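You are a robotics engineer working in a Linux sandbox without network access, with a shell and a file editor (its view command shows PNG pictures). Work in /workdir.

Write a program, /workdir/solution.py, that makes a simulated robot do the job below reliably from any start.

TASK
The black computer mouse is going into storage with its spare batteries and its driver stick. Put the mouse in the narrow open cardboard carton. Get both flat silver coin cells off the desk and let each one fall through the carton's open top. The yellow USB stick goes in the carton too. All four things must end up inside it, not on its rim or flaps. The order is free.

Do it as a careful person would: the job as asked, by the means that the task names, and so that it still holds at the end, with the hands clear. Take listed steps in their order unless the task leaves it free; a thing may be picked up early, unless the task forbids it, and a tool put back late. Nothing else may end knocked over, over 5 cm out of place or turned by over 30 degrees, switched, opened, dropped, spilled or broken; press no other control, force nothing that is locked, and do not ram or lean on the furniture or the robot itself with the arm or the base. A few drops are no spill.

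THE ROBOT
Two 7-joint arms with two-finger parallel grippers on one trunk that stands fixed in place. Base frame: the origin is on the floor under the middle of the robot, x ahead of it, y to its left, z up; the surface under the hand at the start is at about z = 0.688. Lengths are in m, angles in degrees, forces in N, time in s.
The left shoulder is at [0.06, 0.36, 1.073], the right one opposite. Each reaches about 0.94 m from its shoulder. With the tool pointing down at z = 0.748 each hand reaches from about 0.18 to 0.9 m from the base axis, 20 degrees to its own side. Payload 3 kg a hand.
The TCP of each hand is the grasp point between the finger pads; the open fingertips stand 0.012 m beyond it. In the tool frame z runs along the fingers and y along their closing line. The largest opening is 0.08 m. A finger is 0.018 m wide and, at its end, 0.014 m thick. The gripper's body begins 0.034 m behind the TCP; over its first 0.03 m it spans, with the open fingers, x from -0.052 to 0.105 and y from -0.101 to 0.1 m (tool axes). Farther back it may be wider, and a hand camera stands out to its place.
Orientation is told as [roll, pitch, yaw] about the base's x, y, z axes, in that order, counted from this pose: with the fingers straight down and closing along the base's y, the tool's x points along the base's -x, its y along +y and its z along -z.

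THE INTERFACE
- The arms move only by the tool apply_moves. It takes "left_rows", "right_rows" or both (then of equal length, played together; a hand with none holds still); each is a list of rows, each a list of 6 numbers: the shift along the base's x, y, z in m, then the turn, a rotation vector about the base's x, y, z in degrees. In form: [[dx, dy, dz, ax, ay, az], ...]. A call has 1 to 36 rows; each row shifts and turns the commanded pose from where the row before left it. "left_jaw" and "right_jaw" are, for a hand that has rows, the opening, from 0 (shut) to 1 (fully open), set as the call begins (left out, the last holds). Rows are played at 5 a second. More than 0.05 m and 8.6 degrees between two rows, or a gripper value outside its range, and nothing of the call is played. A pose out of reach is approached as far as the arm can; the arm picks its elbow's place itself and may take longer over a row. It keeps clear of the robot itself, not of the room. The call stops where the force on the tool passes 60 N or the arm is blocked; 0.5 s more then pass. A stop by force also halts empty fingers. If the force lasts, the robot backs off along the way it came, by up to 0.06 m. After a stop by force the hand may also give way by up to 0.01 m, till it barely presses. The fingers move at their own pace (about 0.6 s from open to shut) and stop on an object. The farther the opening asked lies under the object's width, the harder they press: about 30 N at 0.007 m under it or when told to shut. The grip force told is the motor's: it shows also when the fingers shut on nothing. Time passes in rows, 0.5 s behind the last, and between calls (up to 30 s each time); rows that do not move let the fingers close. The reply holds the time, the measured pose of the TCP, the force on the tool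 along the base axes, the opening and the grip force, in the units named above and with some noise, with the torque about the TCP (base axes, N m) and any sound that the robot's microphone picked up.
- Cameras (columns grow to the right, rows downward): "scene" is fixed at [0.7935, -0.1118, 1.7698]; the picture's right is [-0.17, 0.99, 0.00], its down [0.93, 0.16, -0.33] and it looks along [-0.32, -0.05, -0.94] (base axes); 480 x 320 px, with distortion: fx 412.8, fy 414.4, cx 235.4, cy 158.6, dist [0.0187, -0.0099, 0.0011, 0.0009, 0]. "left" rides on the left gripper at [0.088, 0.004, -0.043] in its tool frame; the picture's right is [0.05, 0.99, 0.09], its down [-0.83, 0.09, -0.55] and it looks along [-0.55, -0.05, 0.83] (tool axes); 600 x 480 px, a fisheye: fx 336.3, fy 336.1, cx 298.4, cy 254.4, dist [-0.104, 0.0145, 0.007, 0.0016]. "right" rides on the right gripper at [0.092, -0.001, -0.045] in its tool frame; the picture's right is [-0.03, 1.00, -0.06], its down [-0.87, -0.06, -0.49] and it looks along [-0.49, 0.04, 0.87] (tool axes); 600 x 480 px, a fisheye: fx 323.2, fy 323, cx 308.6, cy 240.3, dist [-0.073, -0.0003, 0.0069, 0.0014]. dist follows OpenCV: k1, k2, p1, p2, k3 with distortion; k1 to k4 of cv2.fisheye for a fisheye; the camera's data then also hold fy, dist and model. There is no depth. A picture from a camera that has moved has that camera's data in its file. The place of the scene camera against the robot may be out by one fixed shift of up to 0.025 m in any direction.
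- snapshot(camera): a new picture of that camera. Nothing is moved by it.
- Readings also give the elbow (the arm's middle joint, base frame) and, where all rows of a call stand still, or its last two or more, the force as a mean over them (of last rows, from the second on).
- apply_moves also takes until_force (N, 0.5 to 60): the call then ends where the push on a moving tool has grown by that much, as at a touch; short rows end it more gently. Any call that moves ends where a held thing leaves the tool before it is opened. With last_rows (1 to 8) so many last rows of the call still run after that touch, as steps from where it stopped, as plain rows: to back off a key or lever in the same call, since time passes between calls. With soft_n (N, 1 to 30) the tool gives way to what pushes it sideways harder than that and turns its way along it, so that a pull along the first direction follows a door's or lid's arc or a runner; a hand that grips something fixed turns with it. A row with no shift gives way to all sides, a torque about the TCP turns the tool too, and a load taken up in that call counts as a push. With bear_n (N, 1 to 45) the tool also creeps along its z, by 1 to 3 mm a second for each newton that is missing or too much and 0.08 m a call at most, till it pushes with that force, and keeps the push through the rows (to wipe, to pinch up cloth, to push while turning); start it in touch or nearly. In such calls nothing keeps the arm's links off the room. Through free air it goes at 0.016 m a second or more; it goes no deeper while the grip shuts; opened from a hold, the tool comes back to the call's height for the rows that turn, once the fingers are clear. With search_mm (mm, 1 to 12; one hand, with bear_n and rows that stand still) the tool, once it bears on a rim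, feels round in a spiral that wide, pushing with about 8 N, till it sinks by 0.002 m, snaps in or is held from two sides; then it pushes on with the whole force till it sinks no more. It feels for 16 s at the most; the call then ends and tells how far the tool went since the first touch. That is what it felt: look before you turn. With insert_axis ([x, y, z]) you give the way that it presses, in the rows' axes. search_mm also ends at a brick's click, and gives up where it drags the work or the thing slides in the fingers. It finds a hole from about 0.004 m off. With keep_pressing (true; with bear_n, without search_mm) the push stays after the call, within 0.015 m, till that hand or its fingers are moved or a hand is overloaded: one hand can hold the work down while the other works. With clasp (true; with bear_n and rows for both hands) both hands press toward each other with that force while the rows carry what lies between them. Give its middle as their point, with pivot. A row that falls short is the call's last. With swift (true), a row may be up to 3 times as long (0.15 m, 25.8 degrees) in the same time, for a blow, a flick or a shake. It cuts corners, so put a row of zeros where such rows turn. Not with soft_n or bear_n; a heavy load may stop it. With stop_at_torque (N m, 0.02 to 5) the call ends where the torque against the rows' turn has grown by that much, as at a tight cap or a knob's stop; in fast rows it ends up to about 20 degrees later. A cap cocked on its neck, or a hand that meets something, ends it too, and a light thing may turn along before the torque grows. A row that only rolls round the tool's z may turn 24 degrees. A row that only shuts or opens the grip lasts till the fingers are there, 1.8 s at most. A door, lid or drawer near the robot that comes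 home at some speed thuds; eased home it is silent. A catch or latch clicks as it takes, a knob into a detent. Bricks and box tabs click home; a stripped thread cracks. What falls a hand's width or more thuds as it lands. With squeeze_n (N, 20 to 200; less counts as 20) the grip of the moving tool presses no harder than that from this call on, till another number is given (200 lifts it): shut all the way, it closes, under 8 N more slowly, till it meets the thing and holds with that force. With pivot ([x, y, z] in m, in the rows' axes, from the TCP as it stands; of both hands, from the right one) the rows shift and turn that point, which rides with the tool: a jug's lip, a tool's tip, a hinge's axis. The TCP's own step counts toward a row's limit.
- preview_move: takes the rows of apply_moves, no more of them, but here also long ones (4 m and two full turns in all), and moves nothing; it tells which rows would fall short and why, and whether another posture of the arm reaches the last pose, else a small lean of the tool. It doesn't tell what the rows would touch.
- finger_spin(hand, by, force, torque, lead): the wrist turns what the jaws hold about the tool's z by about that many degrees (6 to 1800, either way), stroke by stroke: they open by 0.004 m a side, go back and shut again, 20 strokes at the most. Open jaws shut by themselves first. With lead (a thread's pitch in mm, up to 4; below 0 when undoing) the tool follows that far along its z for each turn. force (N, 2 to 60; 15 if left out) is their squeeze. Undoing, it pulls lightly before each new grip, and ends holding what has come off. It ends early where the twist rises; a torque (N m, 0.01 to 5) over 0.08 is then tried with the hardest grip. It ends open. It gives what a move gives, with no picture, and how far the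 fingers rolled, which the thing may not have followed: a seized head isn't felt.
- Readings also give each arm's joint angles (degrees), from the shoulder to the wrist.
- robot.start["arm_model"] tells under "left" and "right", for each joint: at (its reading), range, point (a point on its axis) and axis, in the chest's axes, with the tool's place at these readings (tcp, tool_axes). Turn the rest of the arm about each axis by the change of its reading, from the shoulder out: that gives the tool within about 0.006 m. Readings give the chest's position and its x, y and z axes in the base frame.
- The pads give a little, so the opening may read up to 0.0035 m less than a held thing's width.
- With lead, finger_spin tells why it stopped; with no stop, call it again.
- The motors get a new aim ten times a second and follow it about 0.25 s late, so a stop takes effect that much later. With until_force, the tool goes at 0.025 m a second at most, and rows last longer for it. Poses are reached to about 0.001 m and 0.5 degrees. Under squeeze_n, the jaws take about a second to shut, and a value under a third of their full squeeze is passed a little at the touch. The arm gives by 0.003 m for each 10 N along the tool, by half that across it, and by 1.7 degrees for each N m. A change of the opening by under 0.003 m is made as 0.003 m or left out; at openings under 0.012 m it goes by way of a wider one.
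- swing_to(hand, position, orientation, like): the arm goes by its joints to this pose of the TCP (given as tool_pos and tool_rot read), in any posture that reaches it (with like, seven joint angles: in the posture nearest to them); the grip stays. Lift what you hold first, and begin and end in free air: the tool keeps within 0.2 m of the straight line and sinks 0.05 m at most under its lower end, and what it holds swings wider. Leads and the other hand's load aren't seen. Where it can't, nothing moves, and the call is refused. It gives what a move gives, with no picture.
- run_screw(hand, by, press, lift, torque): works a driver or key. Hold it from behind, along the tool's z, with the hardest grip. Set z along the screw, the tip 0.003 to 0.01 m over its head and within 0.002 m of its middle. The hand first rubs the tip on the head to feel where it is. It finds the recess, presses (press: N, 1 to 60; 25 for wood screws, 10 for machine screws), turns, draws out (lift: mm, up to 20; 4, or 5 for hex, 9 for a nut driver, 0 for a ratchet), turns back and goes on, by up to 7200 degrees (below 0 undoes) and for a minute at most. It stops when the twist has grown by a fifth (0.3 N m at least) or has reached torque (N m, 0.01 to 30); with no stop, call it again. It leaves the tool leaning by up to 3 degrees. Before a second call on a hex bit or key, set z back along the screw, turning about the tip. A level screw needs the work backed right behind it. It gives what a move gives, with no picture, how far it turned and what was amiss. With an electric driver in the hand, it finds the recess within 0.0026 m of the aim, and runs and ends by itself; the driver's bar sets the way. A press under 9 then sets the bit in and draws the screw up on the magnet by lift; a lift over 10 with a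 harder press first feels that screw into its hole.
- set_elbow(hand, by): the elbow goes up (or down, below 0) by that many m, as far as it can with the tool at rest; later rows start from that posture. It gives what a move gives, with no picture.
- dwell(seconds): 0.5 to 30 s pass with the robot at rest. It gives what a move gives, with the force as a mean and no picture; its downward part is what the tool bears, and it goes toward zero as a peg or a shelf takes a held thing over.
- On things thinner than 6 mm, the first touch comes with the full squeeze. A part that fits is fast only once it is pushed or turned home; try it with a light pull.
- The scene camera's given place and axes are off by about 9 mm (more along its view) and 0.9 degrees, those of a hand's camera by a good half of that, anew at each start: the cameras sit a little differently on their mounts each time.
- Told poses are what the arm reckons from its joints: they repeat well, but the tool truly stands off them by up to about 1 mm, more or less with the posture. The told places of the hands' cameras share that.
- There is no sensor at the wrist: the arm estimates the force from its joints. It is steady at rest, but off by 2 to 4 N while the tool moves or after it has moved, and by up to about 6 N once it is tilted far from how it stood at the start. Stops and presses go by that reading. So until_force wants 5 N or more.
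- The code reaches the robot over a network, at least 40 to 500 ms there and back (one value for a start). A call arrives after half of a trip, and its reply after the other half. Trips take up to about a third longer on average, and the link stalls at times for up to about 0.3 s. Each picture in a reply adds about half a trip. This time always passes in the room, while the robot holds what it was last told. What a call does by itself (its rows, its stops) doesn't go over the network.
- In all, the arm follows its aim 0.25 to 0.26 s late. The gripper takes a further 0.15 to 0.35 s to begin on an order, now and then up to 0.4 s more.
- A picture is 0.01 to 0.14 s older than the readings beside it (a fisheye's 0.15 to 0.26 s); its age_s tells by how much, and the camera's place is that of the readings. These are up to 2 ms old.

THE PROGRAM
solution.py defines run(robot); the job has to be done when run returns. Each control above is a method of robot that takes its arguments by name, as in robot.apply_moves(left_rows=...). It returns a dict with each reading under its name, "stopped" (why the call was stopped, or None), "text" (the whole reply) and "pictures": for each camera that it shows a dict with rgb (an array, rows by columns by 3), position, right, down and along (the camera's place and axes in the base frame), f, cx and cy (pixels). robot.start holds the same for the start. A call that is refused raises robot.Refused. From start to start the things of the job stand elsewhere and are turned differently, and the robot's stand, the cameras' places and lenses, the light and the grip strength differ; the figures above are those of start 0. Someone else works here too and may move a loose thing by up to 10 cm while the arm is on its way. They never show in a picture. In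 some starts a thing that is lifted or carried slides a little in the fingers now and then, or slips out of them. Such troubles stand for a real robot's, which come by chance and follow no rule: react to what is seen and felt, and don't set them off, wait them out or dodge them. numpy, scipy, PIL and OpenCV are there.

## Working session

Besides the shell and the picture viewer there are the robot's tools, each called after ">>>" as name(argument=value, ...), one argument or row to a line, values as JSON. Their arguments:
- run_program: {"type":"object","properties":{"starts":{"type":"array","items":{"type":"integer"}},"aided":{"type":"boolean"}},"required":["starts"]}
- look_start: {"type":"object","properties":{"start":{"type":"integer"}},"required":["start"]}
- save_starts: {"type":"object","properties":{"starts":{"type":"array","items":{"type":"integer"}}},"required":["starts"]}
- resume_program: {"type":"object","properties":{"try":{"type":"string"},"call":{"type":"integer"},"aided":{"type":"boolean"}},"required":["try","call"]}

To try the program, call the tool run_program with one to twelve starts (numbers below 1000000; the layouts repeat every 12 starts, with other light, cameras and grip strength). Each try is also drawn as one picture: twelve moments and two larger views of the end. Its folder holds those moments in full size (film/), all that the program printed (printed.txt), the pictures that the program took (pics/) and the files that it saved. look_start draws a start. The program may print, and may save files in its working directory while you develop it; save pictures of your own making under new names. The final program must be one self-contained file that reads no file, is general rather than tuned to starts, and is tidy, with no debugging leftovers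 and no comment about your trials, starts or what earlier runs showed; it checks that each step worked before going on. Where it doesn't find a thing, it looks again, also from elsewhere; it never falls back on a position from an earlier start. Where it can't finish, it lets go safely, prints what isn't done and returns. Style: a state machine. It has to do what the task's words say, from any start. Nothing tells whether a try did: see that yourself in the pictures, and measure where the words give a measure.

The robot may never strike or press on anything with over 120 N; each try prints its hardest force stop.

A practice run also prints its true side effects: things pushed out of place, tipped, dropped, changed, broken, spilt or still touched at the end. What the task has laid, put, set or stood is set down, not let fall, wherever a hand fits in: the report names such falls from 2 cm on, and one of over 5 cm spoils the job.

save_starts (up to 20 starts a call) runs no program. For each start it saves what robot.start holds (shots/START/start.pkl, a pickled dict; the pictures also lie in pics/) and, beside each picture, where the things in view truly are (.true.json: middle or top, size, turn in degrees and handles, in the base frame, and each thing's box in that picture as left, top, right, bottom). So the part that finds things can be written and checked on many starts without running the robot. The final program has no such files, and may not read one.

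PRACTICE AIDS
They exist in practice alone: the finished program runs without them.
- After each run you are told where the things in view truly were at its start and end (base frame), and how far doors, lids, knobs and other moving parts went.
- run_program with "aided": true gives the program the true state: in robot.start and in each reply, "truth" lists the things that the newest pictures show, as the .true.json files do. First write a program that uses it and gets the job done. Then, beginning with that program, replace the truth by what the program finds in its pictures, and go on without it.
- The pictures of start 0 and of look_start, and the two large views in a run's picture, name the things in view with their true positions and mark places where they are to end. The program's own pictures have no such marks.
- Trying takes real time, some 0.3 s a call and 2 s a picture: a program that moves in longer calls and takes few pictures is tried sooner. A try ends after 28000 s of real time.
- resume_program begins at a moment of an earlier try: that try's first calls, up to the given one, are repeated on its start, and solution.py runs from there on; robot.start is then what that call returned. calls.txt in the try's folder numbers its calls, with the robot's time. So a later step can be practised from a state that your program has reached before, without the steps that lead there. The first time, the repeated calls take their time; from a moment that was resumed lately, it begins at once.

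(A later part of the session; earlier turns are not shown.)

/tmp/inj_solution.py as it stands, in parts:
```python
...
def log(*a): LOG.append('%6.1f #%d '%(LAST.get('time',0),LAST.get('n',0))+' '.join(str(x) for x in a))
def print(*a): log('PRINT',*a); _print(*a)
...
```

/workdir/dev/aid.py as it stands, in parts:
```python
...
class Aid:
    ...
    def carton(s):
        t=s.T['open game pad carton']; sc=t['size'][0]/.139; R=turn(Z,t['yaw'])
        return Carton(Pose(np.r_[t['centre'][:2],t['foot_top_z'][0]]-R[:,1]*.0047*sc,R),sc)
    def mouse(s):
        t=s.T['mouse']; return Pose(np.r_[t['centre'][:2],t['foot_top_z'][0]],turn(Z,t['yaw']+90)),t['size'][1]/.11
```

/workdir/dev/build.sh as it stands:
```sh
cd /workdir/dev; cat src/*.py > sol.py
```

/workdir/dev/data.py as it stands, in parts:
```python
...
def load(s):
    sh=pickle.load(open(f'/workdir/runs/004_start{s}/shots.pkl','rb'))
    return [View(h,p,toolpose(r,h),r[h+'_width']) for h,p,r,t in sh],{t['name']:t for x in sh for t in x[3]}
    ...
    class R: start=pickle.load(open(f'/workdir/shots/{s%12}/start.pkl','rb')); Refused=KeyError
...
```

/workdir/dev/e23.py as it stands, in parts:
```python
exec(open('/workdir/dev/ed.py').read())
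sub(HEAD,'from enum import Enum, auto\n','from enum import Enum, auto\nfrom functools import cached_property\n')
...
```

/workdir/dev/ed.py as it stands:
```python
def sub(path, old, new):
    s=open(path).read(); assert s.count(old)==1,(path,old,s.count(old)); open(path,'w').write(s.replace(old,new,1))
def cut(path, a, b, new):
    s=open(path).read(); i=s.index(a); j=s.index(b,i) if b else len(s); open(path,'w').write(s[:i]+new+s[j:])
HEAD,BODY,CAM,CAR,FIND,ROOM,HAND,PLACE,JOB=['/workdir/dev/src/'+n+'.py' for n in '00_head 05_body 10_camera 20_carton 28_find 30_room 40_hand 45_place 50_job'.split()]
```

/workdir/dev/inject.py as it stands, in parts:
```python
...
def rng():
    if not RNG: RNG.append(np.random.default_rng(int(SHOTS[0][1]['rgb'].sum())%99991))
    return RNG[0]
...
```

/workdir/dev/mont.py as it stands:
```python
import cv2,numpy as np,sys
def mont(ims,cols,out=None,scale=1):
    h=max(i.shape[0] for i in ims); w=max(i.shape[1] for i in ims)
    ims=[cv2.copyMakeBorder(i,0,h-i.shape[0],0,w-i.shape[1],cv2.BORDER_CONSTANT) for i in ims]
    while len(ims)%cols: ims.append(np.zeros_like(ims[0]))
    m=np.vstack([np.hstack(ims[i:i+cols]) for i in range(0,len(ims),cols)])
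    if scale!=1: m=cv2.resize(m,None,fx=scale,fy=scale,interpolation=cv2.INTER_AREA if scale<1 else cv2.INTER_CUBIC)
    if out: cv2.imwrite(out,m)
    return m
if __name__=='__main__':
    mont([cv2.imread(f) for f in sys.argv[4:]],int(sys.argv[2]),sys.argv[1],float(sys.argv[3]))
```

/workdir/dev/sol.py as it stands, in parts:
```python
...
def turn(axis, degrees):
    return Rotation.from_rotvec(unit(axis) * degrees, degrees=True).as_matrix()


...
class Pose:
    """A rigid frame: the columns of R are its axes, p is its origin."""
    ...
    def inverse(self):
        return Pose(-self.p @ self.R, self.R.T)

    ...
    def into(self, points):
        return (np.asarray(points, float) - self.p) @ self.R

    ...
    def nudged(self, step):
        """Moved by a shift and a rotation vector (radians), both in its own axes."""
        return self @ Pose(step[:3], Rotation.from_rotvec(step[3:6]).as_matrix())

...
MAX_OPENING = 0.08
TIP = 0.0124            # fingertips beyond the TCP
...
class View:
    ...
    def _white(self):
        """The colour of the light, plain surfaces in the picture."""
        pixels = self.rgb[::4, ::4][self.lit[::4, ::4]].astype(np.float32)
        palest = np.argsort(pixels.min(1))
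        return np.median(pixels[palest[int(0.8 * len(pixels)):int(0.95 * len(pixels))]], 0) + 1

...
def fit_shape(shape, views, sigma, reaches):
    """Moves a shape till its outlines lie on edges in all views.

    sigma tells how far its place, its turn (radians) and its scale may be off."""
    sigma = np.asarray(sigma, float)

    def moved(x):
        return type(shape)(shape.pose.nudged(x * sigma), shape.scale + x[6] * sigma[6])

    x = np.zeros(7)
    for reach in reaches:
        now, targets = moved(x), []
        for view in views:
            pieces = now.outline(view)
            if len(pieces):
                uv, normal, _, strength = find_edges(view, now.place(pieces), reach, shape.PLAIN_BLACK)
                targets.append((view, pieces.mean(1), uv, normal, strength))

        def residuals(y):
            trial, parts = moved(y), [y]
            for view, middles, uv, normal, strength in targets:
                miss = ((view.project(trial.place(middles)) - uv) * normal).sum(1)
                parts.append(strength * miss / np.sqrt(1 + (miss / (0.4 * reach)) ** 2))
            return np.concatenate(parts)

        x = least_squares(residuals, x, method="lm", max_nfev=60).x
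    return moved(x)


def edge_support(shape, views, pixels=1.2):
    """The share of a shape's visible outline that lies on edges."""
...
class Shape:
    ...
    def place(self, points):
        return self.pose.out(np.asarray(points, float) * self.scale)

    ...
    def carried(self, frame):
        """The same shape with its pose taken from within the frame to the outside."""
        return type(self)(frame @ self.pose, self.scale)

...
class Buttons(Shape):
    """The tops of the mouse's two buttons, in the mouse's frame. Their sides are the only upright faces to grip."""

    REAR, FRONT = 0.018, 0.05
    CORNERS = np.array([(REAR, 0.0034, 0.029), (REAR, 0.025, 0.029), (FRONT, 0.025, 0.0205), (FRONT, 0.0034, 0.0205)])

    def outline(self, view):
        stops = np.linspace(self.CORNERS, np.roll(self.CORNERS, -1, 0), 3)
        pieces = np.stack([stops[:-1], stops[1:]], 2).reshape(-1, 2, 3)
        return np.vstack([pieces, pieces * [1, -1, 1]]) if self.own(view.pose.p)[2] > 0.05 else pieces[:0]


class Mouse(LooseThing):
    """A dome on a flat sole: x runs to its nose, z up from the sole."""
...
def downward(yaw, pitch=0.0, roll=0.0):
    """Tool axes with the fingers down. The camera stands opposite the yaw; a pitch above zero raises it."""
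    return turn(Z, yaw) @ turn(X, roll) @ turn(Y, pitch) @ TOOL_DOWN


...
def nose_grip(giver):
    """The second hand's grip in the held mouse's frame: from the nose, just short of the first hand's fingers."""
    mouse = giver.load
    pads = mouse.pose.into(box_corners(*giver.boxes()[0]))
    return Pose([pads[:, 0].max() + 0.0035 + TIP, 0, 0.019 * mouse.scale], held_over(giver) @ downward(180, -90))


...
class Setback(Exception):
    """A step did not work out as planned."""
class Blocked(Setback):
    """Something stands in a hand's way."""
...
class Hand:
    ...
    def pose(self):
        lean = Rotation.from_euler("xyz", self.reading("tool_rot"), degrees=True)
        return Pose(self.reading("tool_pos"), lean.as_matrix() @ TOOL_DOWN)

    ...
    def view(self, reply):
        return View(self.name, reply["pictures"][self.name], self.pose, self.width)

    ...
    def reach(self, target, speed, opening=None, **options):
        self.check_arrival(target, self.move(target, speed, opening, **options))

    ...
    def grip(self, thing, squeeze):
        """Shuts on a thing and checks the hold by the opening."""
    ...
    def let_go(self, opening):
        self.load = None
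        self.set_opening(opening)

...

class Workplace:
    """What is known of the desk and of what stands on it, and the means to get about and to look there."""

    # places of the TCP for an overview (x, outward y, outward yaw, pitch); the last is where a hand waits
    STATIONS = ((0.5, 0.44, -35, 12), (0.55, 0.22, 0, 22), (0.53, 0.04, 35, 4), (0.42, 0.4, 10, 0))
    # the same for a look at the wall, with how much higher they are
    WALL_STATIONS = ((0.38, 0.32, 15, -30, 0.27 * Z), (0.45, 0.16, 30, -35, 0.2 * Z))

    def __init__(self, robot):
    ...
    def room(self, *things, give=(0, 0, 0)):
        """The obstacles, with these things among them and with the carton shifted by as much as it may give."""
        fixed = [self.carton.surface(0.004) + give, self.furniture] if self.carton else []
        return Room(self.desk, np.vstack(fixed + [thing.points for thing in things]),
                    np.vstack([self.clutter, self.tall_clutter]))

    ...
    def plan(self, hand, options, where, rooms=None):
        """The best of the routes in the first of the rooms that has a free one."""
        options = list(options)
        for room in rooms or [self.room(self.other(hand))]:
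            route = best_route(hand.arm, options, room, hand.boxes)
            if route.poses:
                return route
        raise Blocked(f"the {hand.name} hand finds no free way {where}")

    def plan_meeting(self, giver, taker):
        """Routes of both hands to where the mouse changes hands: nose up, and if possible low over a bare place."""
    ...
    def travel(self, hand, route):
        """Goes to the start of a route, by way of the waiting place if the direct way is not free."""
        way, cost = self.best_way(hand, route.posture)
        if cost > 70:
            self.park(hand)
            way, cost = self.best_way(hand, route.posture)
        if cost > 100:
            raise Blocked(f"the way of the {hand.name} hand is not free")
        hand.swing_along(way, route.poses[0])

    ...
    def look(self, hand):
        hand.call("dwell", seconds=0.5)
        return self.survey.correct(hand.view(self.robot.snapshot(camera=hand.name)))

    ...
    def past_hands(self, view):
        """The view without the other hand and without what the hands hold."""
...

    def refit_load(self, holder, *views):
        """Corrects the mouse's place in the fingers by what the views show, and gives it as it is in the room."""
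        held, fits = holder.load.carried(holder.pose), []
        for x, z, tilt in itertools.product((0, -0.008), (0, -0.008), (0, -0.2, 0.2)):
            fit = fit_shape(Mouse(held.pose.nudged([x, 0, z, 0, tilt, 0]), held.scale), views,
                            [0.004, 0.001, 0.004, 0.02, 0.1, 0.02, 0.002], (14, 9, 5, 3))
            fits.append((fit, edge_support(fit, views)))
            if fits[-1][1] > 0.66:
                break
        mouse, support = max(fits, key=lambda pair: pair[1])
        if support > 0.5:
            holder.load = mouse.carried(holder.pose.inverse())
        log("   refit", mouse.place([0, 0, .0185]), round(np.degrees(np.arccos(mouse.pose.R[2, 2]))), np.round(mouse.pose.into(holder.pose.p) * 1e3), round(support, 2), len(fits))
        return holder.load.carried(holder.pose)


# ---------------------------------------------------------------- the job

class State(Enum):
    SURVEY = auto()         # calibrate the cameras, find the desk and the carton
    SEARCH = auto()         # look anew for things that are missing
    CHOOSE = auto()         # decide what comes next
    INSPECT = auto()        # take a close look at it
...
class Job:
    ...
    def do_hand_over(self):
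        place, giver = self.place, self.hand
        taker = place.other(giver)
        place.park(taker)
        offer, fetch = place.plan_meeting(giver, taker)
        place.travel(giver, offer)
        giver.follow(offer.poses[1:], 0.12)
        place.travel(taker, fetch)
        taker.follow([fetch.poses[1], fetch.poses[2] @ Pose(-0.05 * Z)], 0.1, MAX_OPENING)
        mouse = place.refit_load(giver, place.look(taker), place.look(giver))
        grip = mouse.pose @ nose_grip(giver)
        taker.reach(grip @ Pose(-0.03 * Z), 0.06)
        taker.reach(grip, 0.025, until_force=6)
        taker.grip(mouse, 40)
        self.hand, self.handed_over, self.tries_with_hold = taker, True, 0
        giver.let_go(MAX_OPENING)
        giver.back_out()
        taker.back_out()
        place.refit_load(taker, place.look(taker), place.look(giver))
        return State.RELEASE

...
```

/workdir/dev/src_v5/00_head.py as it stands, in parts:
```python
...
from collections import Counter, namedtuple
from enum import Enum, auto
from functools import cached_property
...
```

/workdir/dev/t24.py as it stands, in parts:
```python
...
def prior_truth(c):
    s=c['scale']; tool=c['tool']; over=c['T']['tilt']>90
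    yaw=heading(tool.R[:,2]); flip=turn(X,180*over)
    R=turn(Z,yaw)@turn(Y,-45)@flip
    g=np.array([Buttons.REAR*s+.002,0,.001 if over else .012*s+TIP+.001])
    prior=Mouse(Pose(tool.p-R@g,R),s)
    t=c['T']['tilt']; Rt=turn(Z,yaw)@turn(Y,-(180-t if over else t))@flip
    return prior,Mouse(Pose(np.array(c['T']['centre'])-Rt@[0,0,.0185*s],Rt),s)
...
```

View /tmp/a.png

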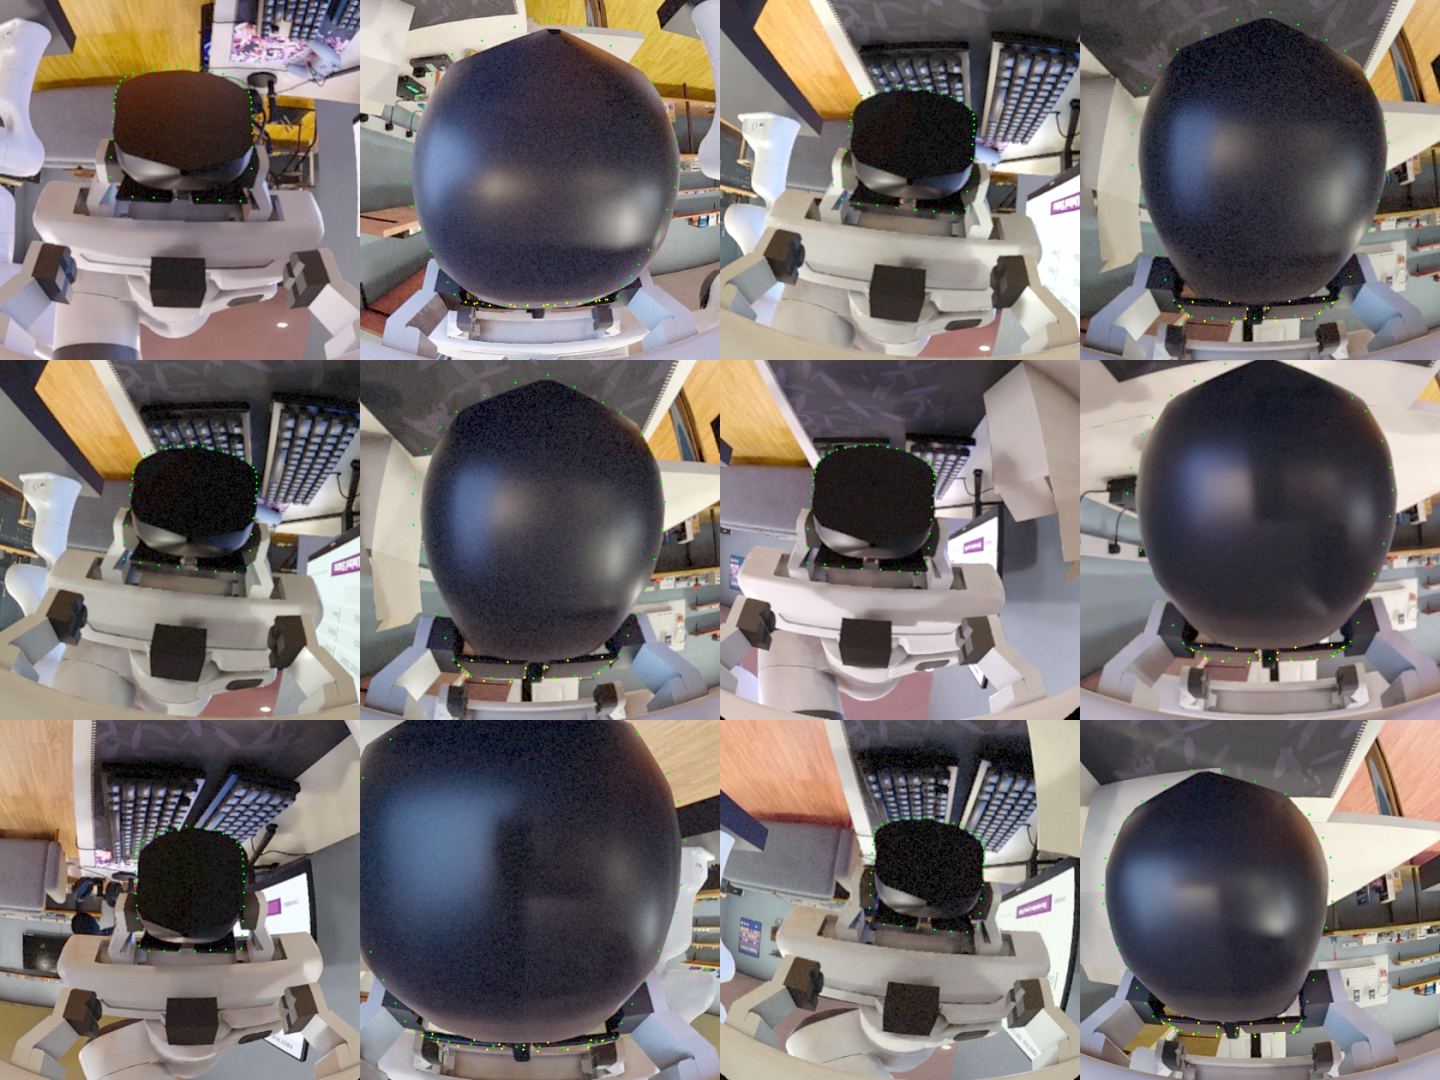

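```bash
cd /workdir/dev && cat > t25.py <<'EOF'
from t24 import *
out=[]
for c in C:
    for v in c['views']: v.white=v._white()
    p,t=prior_truth(c); rows=[]
    for x,z,tilt in itertools.product((0,-0.008),(0,-0.008),(0,-0.2,0.2)):
        f=fit_shape(Mouse(p.pose.nudged([x,0,z,0,tilt,0]),p.scale),c['views'],[0.004,0.001,0.004,0.02,0.1,0.02,0.002],(14,9,5,3))
        g=[.042,0,.019]
        e=t.pose.into(f.place(g))-np.array(g)*t.scale
        rows.append((edge_support(f,c['views']),edge_support(f,c['views'][:1]),edge_support(f,c['views'][1:]),np.linalg.norm(f.points-p.points,axis=1).mean()*1e3,e[0]*1e3,e[2]*1e3,np.linalg.norm(f.place(g)-p.place(g))*1e3))
    rows=np.array(rows); out.append(rows)
    e=t.pose.into(p.place(g))-np.array(g)*t.scale
    b=rows[rows[:,0].argmax()]
    print(c['run'],'prior',np.round(e[[0,2]]*1e3,1),'first',np.round(rows[0,:6],2),'best',np.round(b[:6],2))
pickle.dump(out,open('cache/t25.pkl','wb'))
EOF
time python3 t25.py | tr -s ' '
```

```text
018_start14 prior [1.7 1.2] first [0.69 0.74 0.62 1.71 2.19 0.33] best [0.69 0.74 0.62 1.71 2.19 0.33]
018_start3 prior [0.8 1.4] first [ 0.62 0.57 0.7 2.7 2. -1.45] best [ 0.63 0.59 0.7 4.2 -0.08 9.09]
018_start4 prior [1.4 0.4] first [ 0.63 0.72 0.51 1.35 1.76 -1.63] best [0.68 0.67 0.69 0.94 1.12 0.67]
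018_start6 prior [0.4 1.3] first [ 0.66 0.65 0.67 2.85 2.34 -1.31] best [ 0.68 0.68 0.69 2.76 2.24 -1.32]
018_start8 prior [1.4 1.2] first [ 0.68 0.67 0.7 2.18 1.94 -2.46] best [0.72 0.75 0.66 1. 1.41 0.07]
018_start9 prior [0.5 0.1] first [0.63 0.7 0.52 2.68 0.96 0.07] best [0.63 0.69 0.54 2.65 0.81 0.74]
019_start24 prior [ 1.9 -1.5] first [ 0.67 0.74 0.56 5.09 0.69 -1.45] best [ 0.67 0.74 0.56 5.09 0.69 -1.45]
019_start25 prior [1.5 0. ] first [ 0.62 0.59 0.66 2.73 2.27 -4.38] best [ 0.69 0.71 0.65 2.42 2.32 -3.4 ]
019_start26 prior [1.7 0.4] first [ 0.64 0.71 0.55 2.88 3.86 -0.71] best [ 0.65 0.71 0.56 2.89 3.83 -0.63]
019_start27 prior [-0.5 -0.7] first [ 0.64 0.7 0.55 2.65 2.09 -1.67] best [ 0.64 0.7 0.55 2.65 2.09 -1.67]
019_start28 prior [ 1.8 -0.2] first [ 0.64 0.6 0.69 2.49 2.81 -3.8 ] best [ 0.65 0.62 0.69 2.39 2.97 -3.71]
019_start29 prior [ 1.7 -0.3] first [ 0.65 0.67 0.62 6.73 2.43 -0.13] best [ 0.65 0.67 0.62 6.73 2.43 -0.13]
019_start30 prior [1.7 0.3] first [ 0.64 0.61 0.68 3.12 2.01 -4.51] best [ 0.66 0.62 0.71 4.65 2.26 -7.36]
019_start31 prior [2.1 0.1] first [ 0.67 0.72 0.59 2.49 0.58 -0.15] best [ 0.67 0.72 0.59 2.49 0.58 -0.15]
019_start32 prior [-0.4 -2.4] first [ 0.64 0.6 0.69 1.95 0.97 -3.83] best [ 0.67 0.7 0.64 1.49 0.5 -1.46]
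019_start33 prior [0.2 1.6] first [ 0.63 0.63 0.63 1.49 -0.08 2.25] best [ 0.64 0.58 0.74 3.56 1.02 -4.7 ]
019_start34 prior [ 2.2 -1.9] first [ 0.69 0.75 0.6 1.96 3.06 -1.93] best [ 0.7 0.74 0.63 2.09 2.84 -1.74]
019_start35 prior [2.6 0.2] first [ 0.61 0.62 0.59 1.87 2.4 -2.57] best [0.61 0.66 0.54 3.88 0.83 5.23]
020_start27 prior [ 1.1 -2. ] first [ 0.6 0.55 0.68 1.53 1.64 -2.87] best [ 0.68 0.7 0.66 1.48 1.33 -0.69]
020_start27 prior [-0.1 2.3] first [0.55 0.49 0.63 2.28 0.28 0.46] best [0.55 0.49 0.63 2.28 0.28 0.46]
020_start28 prior [1. 0.] first [ 0.55 0.53 0.58 1.68 1.61 -1.21] best [ 0.59 0.5 0.71 3.9 2.28 -5.88]
020_start28 prior [0.3 1.6] first [0.55 0.56 0.54 2.32 1.99 0.77] best [0.55 0.56 0.54 2.32 1.99 0.77]
020_start28 prior [ 7.1 -0.1] first [0.42 0.32 0.56 2.23 6.07 2.9 ] best [0.52 0.47 0.61 5.57 1.51 1.51]
020_start29 prior [ 2.1 -0.2] first [ 0.57 0.61 0.5 3.71 2.35 -1.06] best [ 0.63 0.54 0.76 10.99 4.14 -15.33]
020_start29 prior [1.8 1.1] first [0.6 0.5 0.74 3.64 0.88 1.87] best [0.61 0.54 0.7 3.73 1.08 1.84]
020_start29 prior [5. 2.7] first [0.61 0.55 0.7 3.34 1.61 3.14] best [0.61 0.55 0.7 3.37 1.57 3.03]
022_start27 prior [-0.7 -2.2] first [ 0.64 0.62 0.67 2.03 0.89 -3.44] best [ 0.66 0.71 0.59 1.7 0.5 -1.59]
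022_start28 prior [1.7 1. ] first [ 0.66 0.6 0.74 2.22 2.57 -2.14] best [ 0.66 0.61 0.72 2.36 2.59 -2.53]
024_start27 prior [-1.5 -1.6] first [ 0.62 0.6 0.66 1.92 -0.06 -3.02] best [ 0.64 0.61 0.69 2.08 0.05 -3.14]
024_start28 prior [ 1.6 -0.3] first [ 0.61 0.62 0.61 1.32 2.15 -1.62] best [ 0.61 0.62 0.61 1.32 2.15 -1.62]
024_start28 prior [ 0.7 -0.4] first [ 0.65 0.6 0.71 3.87 2.58 -2.83] best [ 0.65 0.6 0.71 3.89 2.56 -2.72]
024_start28 prior [-0.9 0.2] first [0.48 0.41 0.58 2.78 1.22 1.02] best [0.53 0.51 0.56 2.26 0.63 0.84]
024_start7 prior [-0.1 2.2] first [ 0.58 0.5 0.69 4.18 0.86 -2.06] best [0.65 0.68 0.61 2.47 0.12 2.71]
024_start7 prior [-0. 1.7] first [0.65 0.63 0.67 2.93 0.82 2.28] best [0.65 0.64 0.67 2.87 0.82 2.32]
024_start7 prior [1.4 1.6] first [ 0.7 0.66 0.76 1.98 1.21 -0.55] best [ 0.7 0.66 0.76 1.99 1.16 -0.59]
026_start48 prior [-0.4 -2.4] first [ 0.58 0.59 0.58 5.5 1.44 -1.07] best [ 0.6 0.47 0.78 6.41 2.76 -7.81]
026_start58 prior [ 3.5 -8.5] first [ 0.58 0.5 0.71 6.78 0.18 -1.66] best [ 0.58 0.5 0.71 6.78 0.18 -1.66]
027_start48 prior [ 2.2 -0.5] first [0.67 0.59 0.81 2.34 2.16 0.6 ] best [0.7 0.62 0.82 2.32 2.13 0.51]
027_start51 prior [2.2 0.4] first [0.51 0.44 0.61 1.65 1.94 0.08] best [ 0.57 0.43 0.78 6.49 3.23 -10.72]
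027_start51 prior [1.7 0.7] first [0.59 0.6 0.57 2.08 0.1 0.34] best [0.59 0.6 0.57 2.08 0.1 0.34]
027_start52 prior [ 3.3 -2.1] first [0.71 0.64 0.8 3.48 0.68 1.63] best [0.71 0.65 0.8 3.46 0.69 1.6 ]
027_start55 prior [0.2 1.4] first [0.64 0.64 0.63 1.96 0.33 1.17] best [0.65 0.67 0.63 1.93 0.24 1.19]
real	0m49.181s
user	0m47.066s
sys	0m0.754s
```

```bash
cd /workdir/dev && cat > t26.py <<'EOF'
from t24 import *
out=pickle.load(open('cache/t25.pkl','rb'))
def ev(name,f):
    e=np.array([r[f(r).argmax(),4:6] for r in out]); print(name.ljust(28),'rms z',np.sqrt((e[:,1]**2).mean()).round(1),'worst z',np.sort(np.abs(e[:,1]))[-4:].round(1),'worst x',np.sort(np.abs(e[:,0]))[-3:].round(1))
ev('both',lambda r:r[:,0]); ev('taker',lambda r:r[:,1])
for lam in (.005,.01,.02):
    ev(f'both-{lam}',lambda r:r[:,0]-lam*r[:,6]); ev(f'taker-{lam}',lambda r:r[:,1]-lam*r[:,6]); ev(f'mix-{lam}',lambda r:.8*r[:,1]+.2*r[:,2]-lam*r[:,6])
ev('oracle',lambda r:-np.abs(r[:,5]))
print(out[-4].round(2))
EOF
python3 t26.py | tr -s ' '
```

```text
both rms z 4.2 worst z [ 7.8 9.1 10.7 15.3] worst x [3.2 3.8 4.1]
taker rms z 3.7 worst z [7.8 8.8 8.8 9.4] worst x [5. 8.3 8.5]
both-0.005 rms z 3.1 worst z [ 5.9 7.4 9.4 10.7] worst x [3. 3.2 3.8]
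taker-0.005 rms z 3.2 worst z [7.2 7.8 8.8 9.4] worst x [4.4 5. 8.3]
mix-0.005 rms z 2.4 worst z [3.7 4.5 5.2 9.4] worst x [3.6 3.8 4. ]
both-0.01 rms z 2.3 worst z [3.4 3.7 4.5 9.4] worst x [2.8 3. 3.8]
taker-0.01 rms z 2.4 worst z [3.9 4.4 5.2 9.4] worst x [3.8 4. 8.3]
mix-0.01 rms z 2.5 worst z [3.4 3.7 8.5 9.4] worst x [3. 3.8 5.1]
both-0.02 rms z 2.2 worst z [3. 3.1 3.7 9.4] worst x [2.8 3. 3.8]
taker-0.02 rms z 2.2 worst z [2.7 3. 3.7 9.4] worst x [3.2 3.6 3.8]
mix-0.02 rms z 2.2 worst z [3. 3.1 3.7 9.4] worst x [2.8 3. 3.8]
oracle rms z 1.1 worst z [1.6 2.2 2.7 3.7] worst x [11.4 12.2 16.7]
[[ 0.51 0.44 0.61 1.65 1.94 0.08 0.66]
 [ 0.41 0.2 0.73 9.78 -4.57 12.69 14.07]
 [ 0.49 0.36 0.69 6.74 3.56 -10.68 11.13]
 [ 0.56 0.45 0.73 5.93 3.13 -9.7 10.12]
 [ 0.42 0.27 0.62 7.37 -0.63 0.1 2.84]
 [ 0.57 0.43 0.78 6.49 3.23 -10.72 11.15]
 [ 0.46 0.5 0.41 6.5 -2.14 -7.1 8.71]
 [ 0.43 0.42 0.44 10.42 -6.6 2.83 9.24]
 [ 0.48 0.5 0.45 6.55 -2.17 -7.17 8.8 ]
 [ 0.48 0.51 0.45 6.58 -2.2 -7.25 8.9 ]
 [ 0.38 0.35 0.44 10.8 -5.77 -6.23 10.43]
 [ 0.38 0.41 0.34 11.28 -6.26 -12.45 15.43]]
```

```bash
cd /workdir/dev && cat > t27.py <<'EOF'
from t24 import *
import inspect,sol
from multiprocessing import Pool
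print(np.round([c['T']['size'][1]/.11/c['scale'] for c in C if c['T']['tilt']<60][:18],3))
src=inspect.getsource(sol.fit_shape).replace("targets.append((view, pieces.mean(1), uv, normal, strength))","targets.append((view, pieces.mean(1), uv, normal, strength*np.minimum(np.linalg.norm(now.place(pieces[:,0])-view.pose.p,axis=1)/DW,1)**PW))")
def job(a):
    DW,PW,nv,reaches=a
    g=dict(sol.__dict__); g['DW']=DW; g['PW']=PW; exec(src,g); fs=g['fit_shape']; out=[]
    for c in C:
        for v in c['views']: v.white=v._white()
        p,t=prior_truth(c); rows=[]; vs=c['views'][:nv]
        for x,z,tilt in itertools.product((0,-0.008),(0,-0.008),(0,-0.2,0.2)):
            f=fs(Mouse(p.pose.nudged([x,0,z,0,tilt,0]),p.scale),vs,[0.004,0.001,0.004,0.02,0.1,0.02,0.002],reaches)
            gp=[.042,0,.019]; e=t.pose.into(f.place(gp))-np.array(gp)*t.scale
            rows.append((edge_support(f,c['views']),edge_support(f,c['views'][:1]),edge_support(f,c['views'][1:]),np.linalg.norm(f.points-p.points,axis=1).mean()*1e3,e[0]*1e3,e[2]*1e3,np.linalg.norm(f.place(gp)-p.place(gp))*1e3))
        out.append(np.array(rows))
    res=[str(a)]
    def ev(name,f):
        e=np.array([r[f(r).argmax(),4:6] for r in out]); res.append(f"  {name:12} rms z {np.sqrt((e[:,1]**2).mean()):.1f} worst z {np.sort(np.abs(e[:,1]))[-4:].round(1)} worst x {np.sort(np.abs(e[:,0]))[-3:].round(1)}")
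    ev('first',lambda r:-np.arange(12)); ev('both',lambda r:r[:,0]); ev('both-.01',lambda r:r[:,0]-.01*r[:,6])
    return '\n'.join(res)
with Pool(2) as P:
    for r in P.imap(job,[(.15,1,2,(14,9,5,3)),(.15,2,2,(14,9,5,3)),(.3,1,2,(14,9,5,3)),(.15,1,1,(14,9,5,3)),(.15,1,2,(20,12,8)),(.3,1,2,(20,12,8))]): print(r,flush=True)
EOF
time python3 t27.py
```

```text
[0.987 0.984 0.983 0.987 0.982 0.989 0.989 0.975 0.986 0.981 0.983 0.988 0.987 0.987 0.981 0.991 0.982 0.976]
(0.15, 1, 2, (14, 9, 5, 3))
  first        rms z 2.0 worst z [3.5 3.6 3.6 4.5] worst x [3.7 4.  6.7]
  both         rms z 2.9 worst z [4.9 7.1 8.1 8.7] worst x [4.3 7.  8.1]
  both-.01     rms z 2.5 worst z [4.5 4.9 7.1 8.3] worst x [3.8 4.3 6.8]
(0.15, 2, 2, (14, 9, 5, 3))
  first        rms z 1.9 worst z [3.1 3.3 3.8 4.7] worst x [5.7 6.5 7.3]
  both         rms z 3.7 worst z [ 6.3  8.8  9.  12.4] worst x [7.3 8.1 9. ]
  both-.01     rms z 2.1 worst z [3.8 4.5 5.1 5.2] worst x [3.1 3.8 6.4]
(0.3, 1, 2, (14, 9, 5, 3))
  first        rms z 1.9 worst z [3.3 3.3 4.6 4.8] worst x [3.4 3.5 3.7]
  both         rms z 3.4 worst z [6.9 8.  8.1 9.1] worst x [4.5 4.7 5.1]
  both-.01     rms z 2.3 worst z [3.7 4.6 4.8 8.1] worst x [3.5 3.8 4.7]
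(0.15, 1, 1, (14, 9, 5, 3))
  first        rms z 1.5 worst z [2.3 2.4 4.1 4.8] worst x [2.6 3.2 3.8]
  both         rms z 3.2 worst z [ 4.4  7.  11.  11.4] worst x [6.5 7.5 8. ]
  both-.01     rms z 1.7 worst z [2.9 3.9 4.1 4.4] worst x [3.4 5.3 8. ]
(0.15, 1, 2, (20, 12, 8))
  first        rms z 3.0 worst z [5.7 6.1 6.2 6.9] worst x [3.9 7.8 9.1]
  both         rms z 3.5 worst z [ 6.6  7.2  7.9 12.3] worst x [7.7 8.  9.4]
  both-.01     rms z 2.3 worst z [3.7 3.9 6.3 7.9] worst x [3.9 5.6 8. ]
(0.3, 1, 2, (20, 12, 8))
  first        rms z 2.6 worst z [4.9 5.1 5.6 7. ] worst x [3.6 3.9 6.9]
  both         rms z 4.3 worst z [ 8.2  8.8 11.9 15.3] worst x [3.9 4.2 8.2]
  both-.01     rms z 3.0 worst z [ 5.5  7.   8.8 10.3] worst x [3.  3.9 8.2]
real	1m50.626s
user	3m25.492s
sys	0m0.974s
```

```bash
cd /workdir/dev && cat > t28.py <<'EOF'
from t24 import *
from multiprocessing import Pool
def job(a):
    reaches,noise=a; out=[]; rng=np.random.default_rng(1)
    for c in C:
        for v in c['views']: v.white=v._white()
        p,t=prior_truth(c); rows=[]; vs=c['views'][:1]
        if noise:
            tool=c['tool']; p=p.carried(tool@Pose([rng.uniform(-.006,.002),0,rng.uniform(-.006,.002)],turn(Y,rng.uniform(-9,9)))@tool.inverse())
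        p=Mouse(p.pose,p.scale*.99)
        for x,z,tilt in itertools.product((0,-0.008),(0,-0.008),(0,-0.2,0.2)):
            f=fit_shape(Mouse(p.pose.nudged([x,0,z,0,tilt,0]),p.scale),vs,[0.004,0.001,0.004,0.02,0.1,0.02,0.002],reaches)
            gp=[.042,0,.019]; e=t.pose.into(f.place(gp))-np.array(gp)*t.scale
            rows.append((edge_support(f,c['views']),edge_support(f,c['views'][:1]),edge_support(f,c['views'][1:]),np.linalg.norm(f.points-p.points,axis=1).mean()*1e3,e[0]*1e3,e[2]*1e3,np.linalg.norm(f.place(gp)-p.place(gp))*1e3))
        out.append(np.array(rows))
    res=[str(a)+' first support '+str(np.sort([r[0,1] for r in out])[[0,1,2,5,20]].round(2))]
    def ev(name,f):
        e=np.array([r[f(r).argmax(),4:6] for r in out]); res.append(f"  {name:12} rms z {np.sqrt((e[:,1]**2).mean()):.1f} worst z {np.sort(np.abs(e[:,1]))[-4:].round(1)} worst x {np.sort(np.abs(e[:,0]))[-3:].round(1)}")
    ev('first',lambda r:-np.arange(12)); ev('taker',lambda r:r[:,1]); ev('taker-.01m',lambda r:r[:,1]-.01*r[:,3]); ev('taker-.02m',lambda r:r[:,1]-.02*r[:,3]); ev('both-.01m',lambda r:r[:,0]-.01*r[:,3])
    return '\n'.join(res)
with Pool(2) as P:
    for r in P.imap(job,[((14,9,5,3),0),((14,9,5,3),1),((24,16,10,6,4),0),((24,16,10,6,4),1)]): print(r,flush=True)
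EOF
time python3 t28.py
```

```text
((14, 9, 5, 3), 0) first support [0.54 0.56 0.57 0.61 0.69]
  first        rms z 2.1 worst z [3.1 5.6 6.  7.4] worst x [3.7 4.  4.1]
  taker        rms z 3.3 worst z [ 6.7  6.9  8.4 11. ] worst x [4.6 5.2 7.6]
  taker-.01m   rms z 3.0 worst z [6.7 6.9 8.4 8.5] worst x [4.  4.2 7.6]
  taker-.02m   rms z 2.3 worst z [3.6 6.7 6.9 7.4] worst x [3.4 3.5 4.1]
  both-.01m    rms z 3.4 worst z [ 6.9  6.9  7.4 11.4] worst x [3.4 4.1 7.9]
((14, 9, 5, 3), 1) first support [0.45 0.46 0.52 0.55 0.69]
  first        rms z 3.5 worst z [ 6.2  7.2  9.4 10.7] worst x [7.  7.3 8.1]
  taker        rms z 4.1 worst z [ 8.1  8.7 10.  11.2] worst x [7.8 8.1 8.3]
  taker-.01m   rms z 4.2 worst z [ 7.2  8.7 10.  11.2] worst x [6.5 7.3 8. ]
  taker-.02m   rms z 4.3 worst z [ 7.8  8.7 10.  11.2] worst x [6.3 6.4 8. ]
  both-.01m    rms z 2.6 worst z [4.8 5.  5.6 8.7] worst x [5.5 6.9 7.8]
((24, 16, 10, 6, 4), 0) first support [0.54 0.56 0.59 0.62 0.69]
  first        rms z 2.4 worst z [5.1 5.2 6.2 6.2] worst x [3.9 4.1 7.2]
  taker        rms z 3.6 worst z [7.  7.4 7.5 9.5] worst x [ 4.5  7.6 18.5]
  taker-.01m   rms z 3.3 worst z [6.9 7.4 7.5 9.5] worst x [4.3 4.5 4.5]
  taker-.02m   rms z 3.1 worst z [ 5.9  7.5  9.5 10.1] worst x [3.3 3.7 4.5]
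  both-.01m    rms z 3.2 worst z [ 6.3  7.4  7.5 10.1] worst x [4.6 7.2 7.8]
((24, 16, 10, 6, 4), 1) first support [0.55 0.56 0.57 0.6  0.69]
  first        rms z 3.4 worst z [5.8 6.8 7.2 9.6] worst x [6.3 6.8 6.9]
  taker        rms z 4.5 worst z [ 7.5  9.4 10.1 11.1] worst x [6.8 7.3 7.7]
  taker-.01m   rms z 4.3 worst z [ 7.3  7.5  9.4 10.1] worst x [6.8 7.1 7.3]
  taker-.02m   rms z 3.6 worst z [7.1 7.5 8.4 9.4] worst x [6.8 7.1 7.3]
  both-.01m    rms z 2.4 worst z [5.1 5.2 5.8 6.3] worst x [3.9 4.6 7.9]
real	0m50.103s
user	1m37.910s
sys	0m0.826s
```

```bash
cd /workdir/dev && cat > t29.py <<'EOF'
import glob,re,os
for d in sorted(glob.glob('/workdir/runs/0[12]*_start*')):
    if os.path.basename(d)<'018' or not os.path.exists(d+'/log.txt'): continue
    L=open(d+'/log.txt').read().split('\n')
    for i,l in enumerate(L):
        if '== do_hand_over' in l:
            j=next((k for k in range(i+1,len(L)) if ' refit ' in L[k] or '==' in L[k]),None)
            if 'refit' not in L[j]: continue
            wg=[re.search(r' w (\S+)',x)[1] for x in L[i:j] if 'apply r' in x or 'swing r' in x][-1]
            after=[x for x in L[j+1:j+14] if ' apply ' in x]
            rel=[x for x in L[j+1:j+12] if 'TRUE M' in x]
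            print(os.path.basename(d),L[j].split('] ',1)[1][:4],wg,[re.search(r' w (\S+)',x)[1] for x in after if 'apply l' in x][2:4],re.sub(r'array|\s+|[()\']','',rel[0].split(']',1)[1])[:60] if rel else '')
EOF
python3 t29.py; sed -e 's/^def job(a):/def job(a):\n    rng=np.random.default_rng(1)/' -e "s/rows=\[\]; vs=c\['views'\]\[:nv\]/rows=[]; vs=c['views'][:nv]; tool=c['tool']; p=p.carried(tool@Pose([rng.uniform(-.006,.002),0,rng.uniform(-.006,.002)],turn(Y,rng.uniform(-9,9)))@tool.inverse())/" -e 's/\[(.15,1,2,(14,9,5,3)).*(20,12,8))\]/[(.3,1,2,(14,9,5,3)),(.01,1,2,(14,9,5,3)),(.15,1,2,(24,14,9,5,3)),(.3,1,2,(24,14,9,5,3))]/' -e 's/-.01\*r\[:,6\]/-.015*r[:,3]/' t27.py > t30.py; python3 t30.py | tail -16
```

```text
018_start14 44 [ 0.0584 ['0.0584'] 
018_start3 44 [ 0.0574 ['0.0572'] 
018_start4 45 [ 0.0587 ['0.0587'] 
018_start6 45 [ 0.0588 ['0.0585'] 
018_start8 45 [ 0.0564 ['0.0562'] 
018_start9 49 [ 0.0502 ['0.0502'] 
019_start24 52 [ 0.0504 ['0.0502'] 
019_start25 45 [ 0.0535 ['0.0528'] 
019_start26 43 [ 0.0583 ['0.058'] 
019_start27 46 [ 0.0594 ['0.0574'] 
019_start28 45 [ 0.0588 ['0.0586'] 
019_start29 53 [ 0.0529 ['0.0533'] 
019_start30 45 [ 0.0592 ['0.0588'] 
019_start31 44 [ 0.0567 ['0.0564'] 
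019_start32 46 [ 0.0576 ['0.056'] 
019_start33 46 [ 0.0505 ['0.0502'] 
019_start34 44 [ 0.054 ['0.0521'] 
019_start35 45 [ 0.0563 ['0.0563'] 
020_start27 45 [ 0.0589 ['0.0574', '0.0574'] 18.0171
020_start27 131  0.0702 ['0.0574', '0.0574'] 173.0169
020_start28 45 [ 0.0588 ['0.0588', '0.0588'] 24.0169
020_start28 132  0.0718 ['0.0586', '0.0586'] -120.0169
020_start28 135  0.0697 ['0.0586', '0.0588'] -155.0132left,[0.,0.,55.],[4.,-0.,56.]
020_start29 49 [ 0.0529 ['0.0529', '0.0529'] 24.0169
020_start29 141  0.0648 ['0.0533', '0.0533'] -143.0169
020_start29 135  0.0636 ['0.0533', '0.0533'] 
022_start27 45 [ 0.0589 ['0.0574', '0.0574'] 0.00
022_start28 44 [ 0.0588 ['0.0588', '0.0588'] 3.00
024_start27 45 [ 0.0592 ['0.0574', '0.0574'] 2.00
024_start28 45 [ 0.0588 ['0.0588', '0.0588'] 1.00
024_start28 41 [ 0.0592 ['0.0588', '0.0588'] 30.0169
024_start28 134  0.0725 ['0.0586', '0.0586'] 
024_start7 48 [ 0.0564 ['0.0564', '0.0566'] -2.00
024_start7 45 [ 0.0564 ['0.0568', '0.0568'] -3.00
024_start7 44 [ 0.0566 ['0.0566', '0.0565'] 
026_start48 41 [ 0.0541 ['0.0502', '0.0502'] 
026_start58 47 [ 0.0573 ['0.0518', '0.0518'] 28.050left,[2.,-2.,50.],[4.,-1.,52.]right,[25.,-1.,1.],[26.,
027_start48 44 [ 0.0512 ['0.0502', '0.0502'] 
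027_start51 37 [ 0.0578 ['0.0601', '0.0568'] -3.094left,[-5.,0.,50.],[34.,0.,46.]right,[25.,0.,5.],[26.,1
027_start51 45 [ 0.0574 ['0.0574', '0.0574'] 
027_start52 47 [ 0.0594 ['0.0584', '0.0584'] 
027_start55 43 [ 0.0566 ['0.0566', '0.0566'] 
(0.3, 1, 2, (14, 9, 5, 3))
  first        rms z 3.1 worst z [ 5.7  7.2  7.6 12.4] worst x [7.2 7.2 7.6]
  both         rms z 4.7 worst z [10.7 11.6 11.7 12.4] worst x [4.8 5.  5.3]
  both-.01     rms z 4.7 worst z [ 9.5 10.7 11.6 12.4] worst x [5.7 7.6 8.9]
(0.01, 1, 2, (14, 9, 5, 3))
  first        rms z 3.6 worst z [ 7.   7.8  7.9 12.5] worst x [4.5 4.5 5.4]
  both         rms z 3.9 worst z [ 8.7  9.4 11.8 12.6] worst x [3.1 3.8 7.1]
  both-.01     rms z 3.7 worst z [ 7.4  9.1  9.4 12.6] worst x [3.5 3.8 5.6]
(0.15, 1, 2, (24, 14, 9, 5, 3))
  first        rms z 3.5 worst z [ 7.   7.8  9.4 10.4] worst x [4.5 5.5 6.6]
  both         rms z 4.8 worst z [11.1 11.3 11.7 12.5] worst x [6.3 6.6 7. ]
  both-.01     rms z 5.1 worst z [11.1 11.3 11.7 12.5] worst x [4.7 4.9 6.3]
(0.3, 1, 2, (24, 14, 9, 5, 3))
  first        rms z 3.3 worst z [ 6.8  7.   7.7 10.2] worst x [7.  7.3 7.4]
  both         rms z 4.6 worst z [ 9.5 11.6 11.6 12.7] worst x [4.8 4.9 6.9]
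  both-.01     rms z 4.7 worst z [ 9.5 10.7 11.6 12.7] worst x [5.9 6.7 7.4]
```

```bash
cd /workdir && cp -r dev/src dev/src_v6 && cat > /tmp/e.py <<'EOF'
exec(open('/workdir/dev/ed.py').read())
s=open(PLACE).read(); i=s.index('    def refit_load(')
open(PLACE,'w').write(s[:i]+'''    def refit_load(self, holder, *views):
        """Corrects the mouse's place in the fingers by what the views show, and gives it as it is in the room.

        It may have slid or swung there, but the views must speak clearly for that."""
        held = holder.load.carried(holder.pose)
        guesses = [held.pose.nudged([x, 0, z, 0, tilt, 0])
                   for x, z, tilt in itertools.product((0, -0.008), (0, -0.008), (0, -0.2, 0.2))]
        guesses += [holder.pose @ Pose(x * X, turn(Y, swing)) @ holder.load.pose
                    for x, swing in itertools.product((-0.006, 0.006), (-60, -45, -30, 30, 45, 60))]
        fits = [fit_shape(Mouse(guess, held.scale), views, [0.004, 0.001, 0.004, 0.02, 0.1, 0.02, 0.002], (14, 9, 5, 3))
                for guess in guesses]
        supports = np.array([edge_support(fit, views) for fit in fits])
        shifts = np.array([np.linalg.norm(fit.points - held.points, axis=1).mean() for fit in fits])
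        best = np.argmax(supports - np.minimum(15 * shifts, 0.15))
        log("   refit", fits[best].place([0, 0, .0185]), round(np.degrees(np.arccos(fits[best].pose.R[2, 2]))), np.round(fits[best].pose.into(holder.pose.p) * 1e3), round(supports[best], 2), best, round(supports[12:].max(), 2))
        if supports[best] < 0.42:
            raise Setback("the mouse is not to be made out in the fingers")
        holder.load = fits[best].carried(holder.pose.inverse())
        return fits[best]


''')
sub(FIND,'''    REAR, FRONT = 0.018, 0.05
''','''    REAR, FRONT, SPAN = 0.018, 0.05, 0.0512
''')
sub(JOB,'''        taker.grip(mouse, 40)
''','''        taker.grip(mouse, 40)
        if taker.width > Buttons.SPAN * place.carton.scale:     # the pads are on the round body under the buttons
            higher = Pose(0.006 * mouse.pose.R[:, 2])
            taker.let_go(MAX_OPENING)
            taker.reach(higher @ grip, 0.025, until_force=6)
            taker.grip(mouse.carried(higher), 40)
''')
sub(ROOM,"0.0035 + TIP, 0, 0.019 * mouse.scale]","0.0035 + TIP, 0, 0.02 * mouse.scale]")
EOF
python3 /tmp/e.py && sh dev/build.sh && cd dev && cat > t31.py <<'EOF'
from data import *
from t24 import prior_truth
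from multiprocessing import Pool
import sol
A=pickle.load(open('cache/rcases.pkl','rb'))
def job(c):
    for v in c['views']: v.white=v._white()
    s=c['scale']; tool=c['tool']
    if c['kind']=='pre': p=prior_truth(c)[0]
    else:
        over=c['run'] in('020_start28','020_start29','024_start28')
        p=Mouse(tool@Pose([.018*s+.0265,0,.02*s],turn(X,180*over)@downward(180,-90)).inverse(),s)
    class H: pose=tool; load=Mouse(p.pose,s*.995).carried(tool.inverse())
    out=[]; sol.log=lambda *a:out.append(a)
    try: m=Workplace.refit_load(None,H,*c['views'])
    except Setback: m=p
    e=(m.place([0,0,.0185])-c['T']['centre'])@tool.R*1e3
    return c['run'],c['kind'],e[0],e[2],out[0][2]-c['T']['tilt'],*out[0][4:]
with Pool(2) as P: R=P.map(job,A)
for k in('pre','post','rel'):
    r=[x for x in R if x[1]==k]; a=np.array([x[2:] for x in r],float)
    print(k,len(r),'rms',np.sqrt((a[:,:3]**2).mean(0)).round(1),'support',np.sort(a[:,3])[[0,1,2,len(a)//2]],'swung',np.sort(a[:,5])[-4:])
    for x in r:
        if max(abs(x[2]),abs(x[3]))>4.5 or abs(x[4])>6 or x[6]>=12 or x[5]<.5: print('   ',x[0],np.round(x[2:],2))
EOF
time python3 t31.py
```

```text
pre 42 rms [1.5 1.  1.3] support [0.54 0.54 0.55 0.65] swung [0.56 0.57 0.58 0.61]
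post 29 rms [1.2 2.2 2.7] support [0.51 0.6  0.61 0.68] swung [0.68 0.69 0.72 0.72]
    027_start51 [  2.98  -6.74 -12.     0.51  22.     0.51]
rel 31 rms [1.6 2.1 3. ] support [0.67 0.68 0.7  0.82] swung [0.53 0.53 0.58 0.67]
    020_start28 [-2.89  0.89 10.    0.68  7.    0.53]
    020_start28 [-2.35  0.95  9.    0.7   7.    0.47]
    024_start28 [-4.7   5.21 -4.    0.78  6.    0.48]
    027_start51 [ 0.07  0.81  1.    0.67 16.    0.67]
    027_start52 [-1.09 -5.06  3.    0.83  0.    0.43]
real	1m32.476s
user	2m59.025s
sys	0m1.526s
```

```bash
cd /workdir && cat > /tmp/e.py <<'EOF'
exec(open('/workdir/dev/ed.py').read())
sub(PLACE,'''class Workplace:''','''class NoWay(Blocked):
    """A hand has not set out, since something is in its way."""


class Workplace:''')
sub(PLACE,'''            raise Blocked(f"the way of the {hand.name} hand is not free")''','''            raise NoWay(f"the way of the {hand.name} hand is not free")''')
sub(PLACE,'''            if route.poses:
                self.travel(hand, route)
                views.append(self.past_hands(self.look(hand)))
''','''            if route.poses:
                with suppress(NoWay):
                    self.travel(hand, route)
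                    views.append(self.past_hands(self.look(hand)))
''')
sub(HEAD,"from enum import","from contextlib import suppress\nfrom enum import")
EOF
python3 /tmp/e.py; head -30 dev/src/00_head.py; for r in runs/027_* runs/026_*; do echo "$r: $(grep -h ' inside \|taken to be' $r/log.txt | sed 's/.*  inside//; s/.*PRINT One \(...\).*/!\1/' | tr -s ' ' | tr '\n' '|')"; done
```

```text
"""Packs the mouse, both coin cells and the USB stick into the open carton."""
import copy
import itertools
from collections import Counter, namedtuple
from contextlib import suppress
from enum import Enum, auto
from functools import cached_property

import cv2
import numpy as np
from scipy import ndimage, sparse
from scipy.optimize import least_squares, minimize
from scipy.sparse.csgraph import connected_components
from scipy.spatial import ConvexHull, cKDTree
from scipy.spatial.transform import Rotation

HANDS = ("left", "right")
X, Y, Z = np.eye(3)
TOOL_DOWN = np.diag([-1.0, 1.0, -1.0])


# ---------------------------------------------------------------- geometry

def unit(v):
    v = np.asarray(v, float)
    return v / (np.linalg.norm(v, axis=-1, keepdims=True) + 1e-12)


def turn(axis, degrees):
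    return Rotation.from_rotvec(unit(axis) * degrees, degrees=True).as_matrix()
runs/027_start48:  1 [0. 0. 0.794]| 2 [0. 0.024 0.763]| 1 [0.055 0.23 0.801]| 0 [0.004 0.769 0.781]|
runs/027_start51:  1 [0. 0. 0.595]| 2 [0.001 0.005 0.583]| 2 [0.042 0.279 0.547]| 2 [0.02 0.122 0.594]| 0 [0.002 0.475 0.532]|
runs/027_start52:  1 [0.001 0. 0.651]| 2 [0.001 0.001 0.653]| 2 [0.005 0.102 0.668]|!USB| 0 [0.002 0.372 0.597]|
runs/027_start55:  1 [0. 0. 0.656]| 1 [0. 0.045 0.699]| 2 [0.018 0.16 0.685]|!USB| 1 [0.004 0.724 0.594]|
runs/026_start48:  1 [0. 0. 0.762]| 2 [0. 0.111 0.759]| 2 [0.067 0.199 0.789]| 0 [0.007 0.714 0.747]|
runs/026_start52:  1 [0.001 0. 0.676]| 2 [0.001 0.084 0.61 ]| 1 [0.056 0.117 0.643]|
runs/026_start53:  1 [0. 0. 0.744]| 2 [0. 0.025 0.725]| 2 [0.079 0.206 0.73 ]|
runs/026_start58:  1 [0.001 0. 0.7 ]| 2 [0.004 0.004 0.73 ]| 2 [0.09 0.274 0.684]| 2 [0.011 0.811 0.655]|
```

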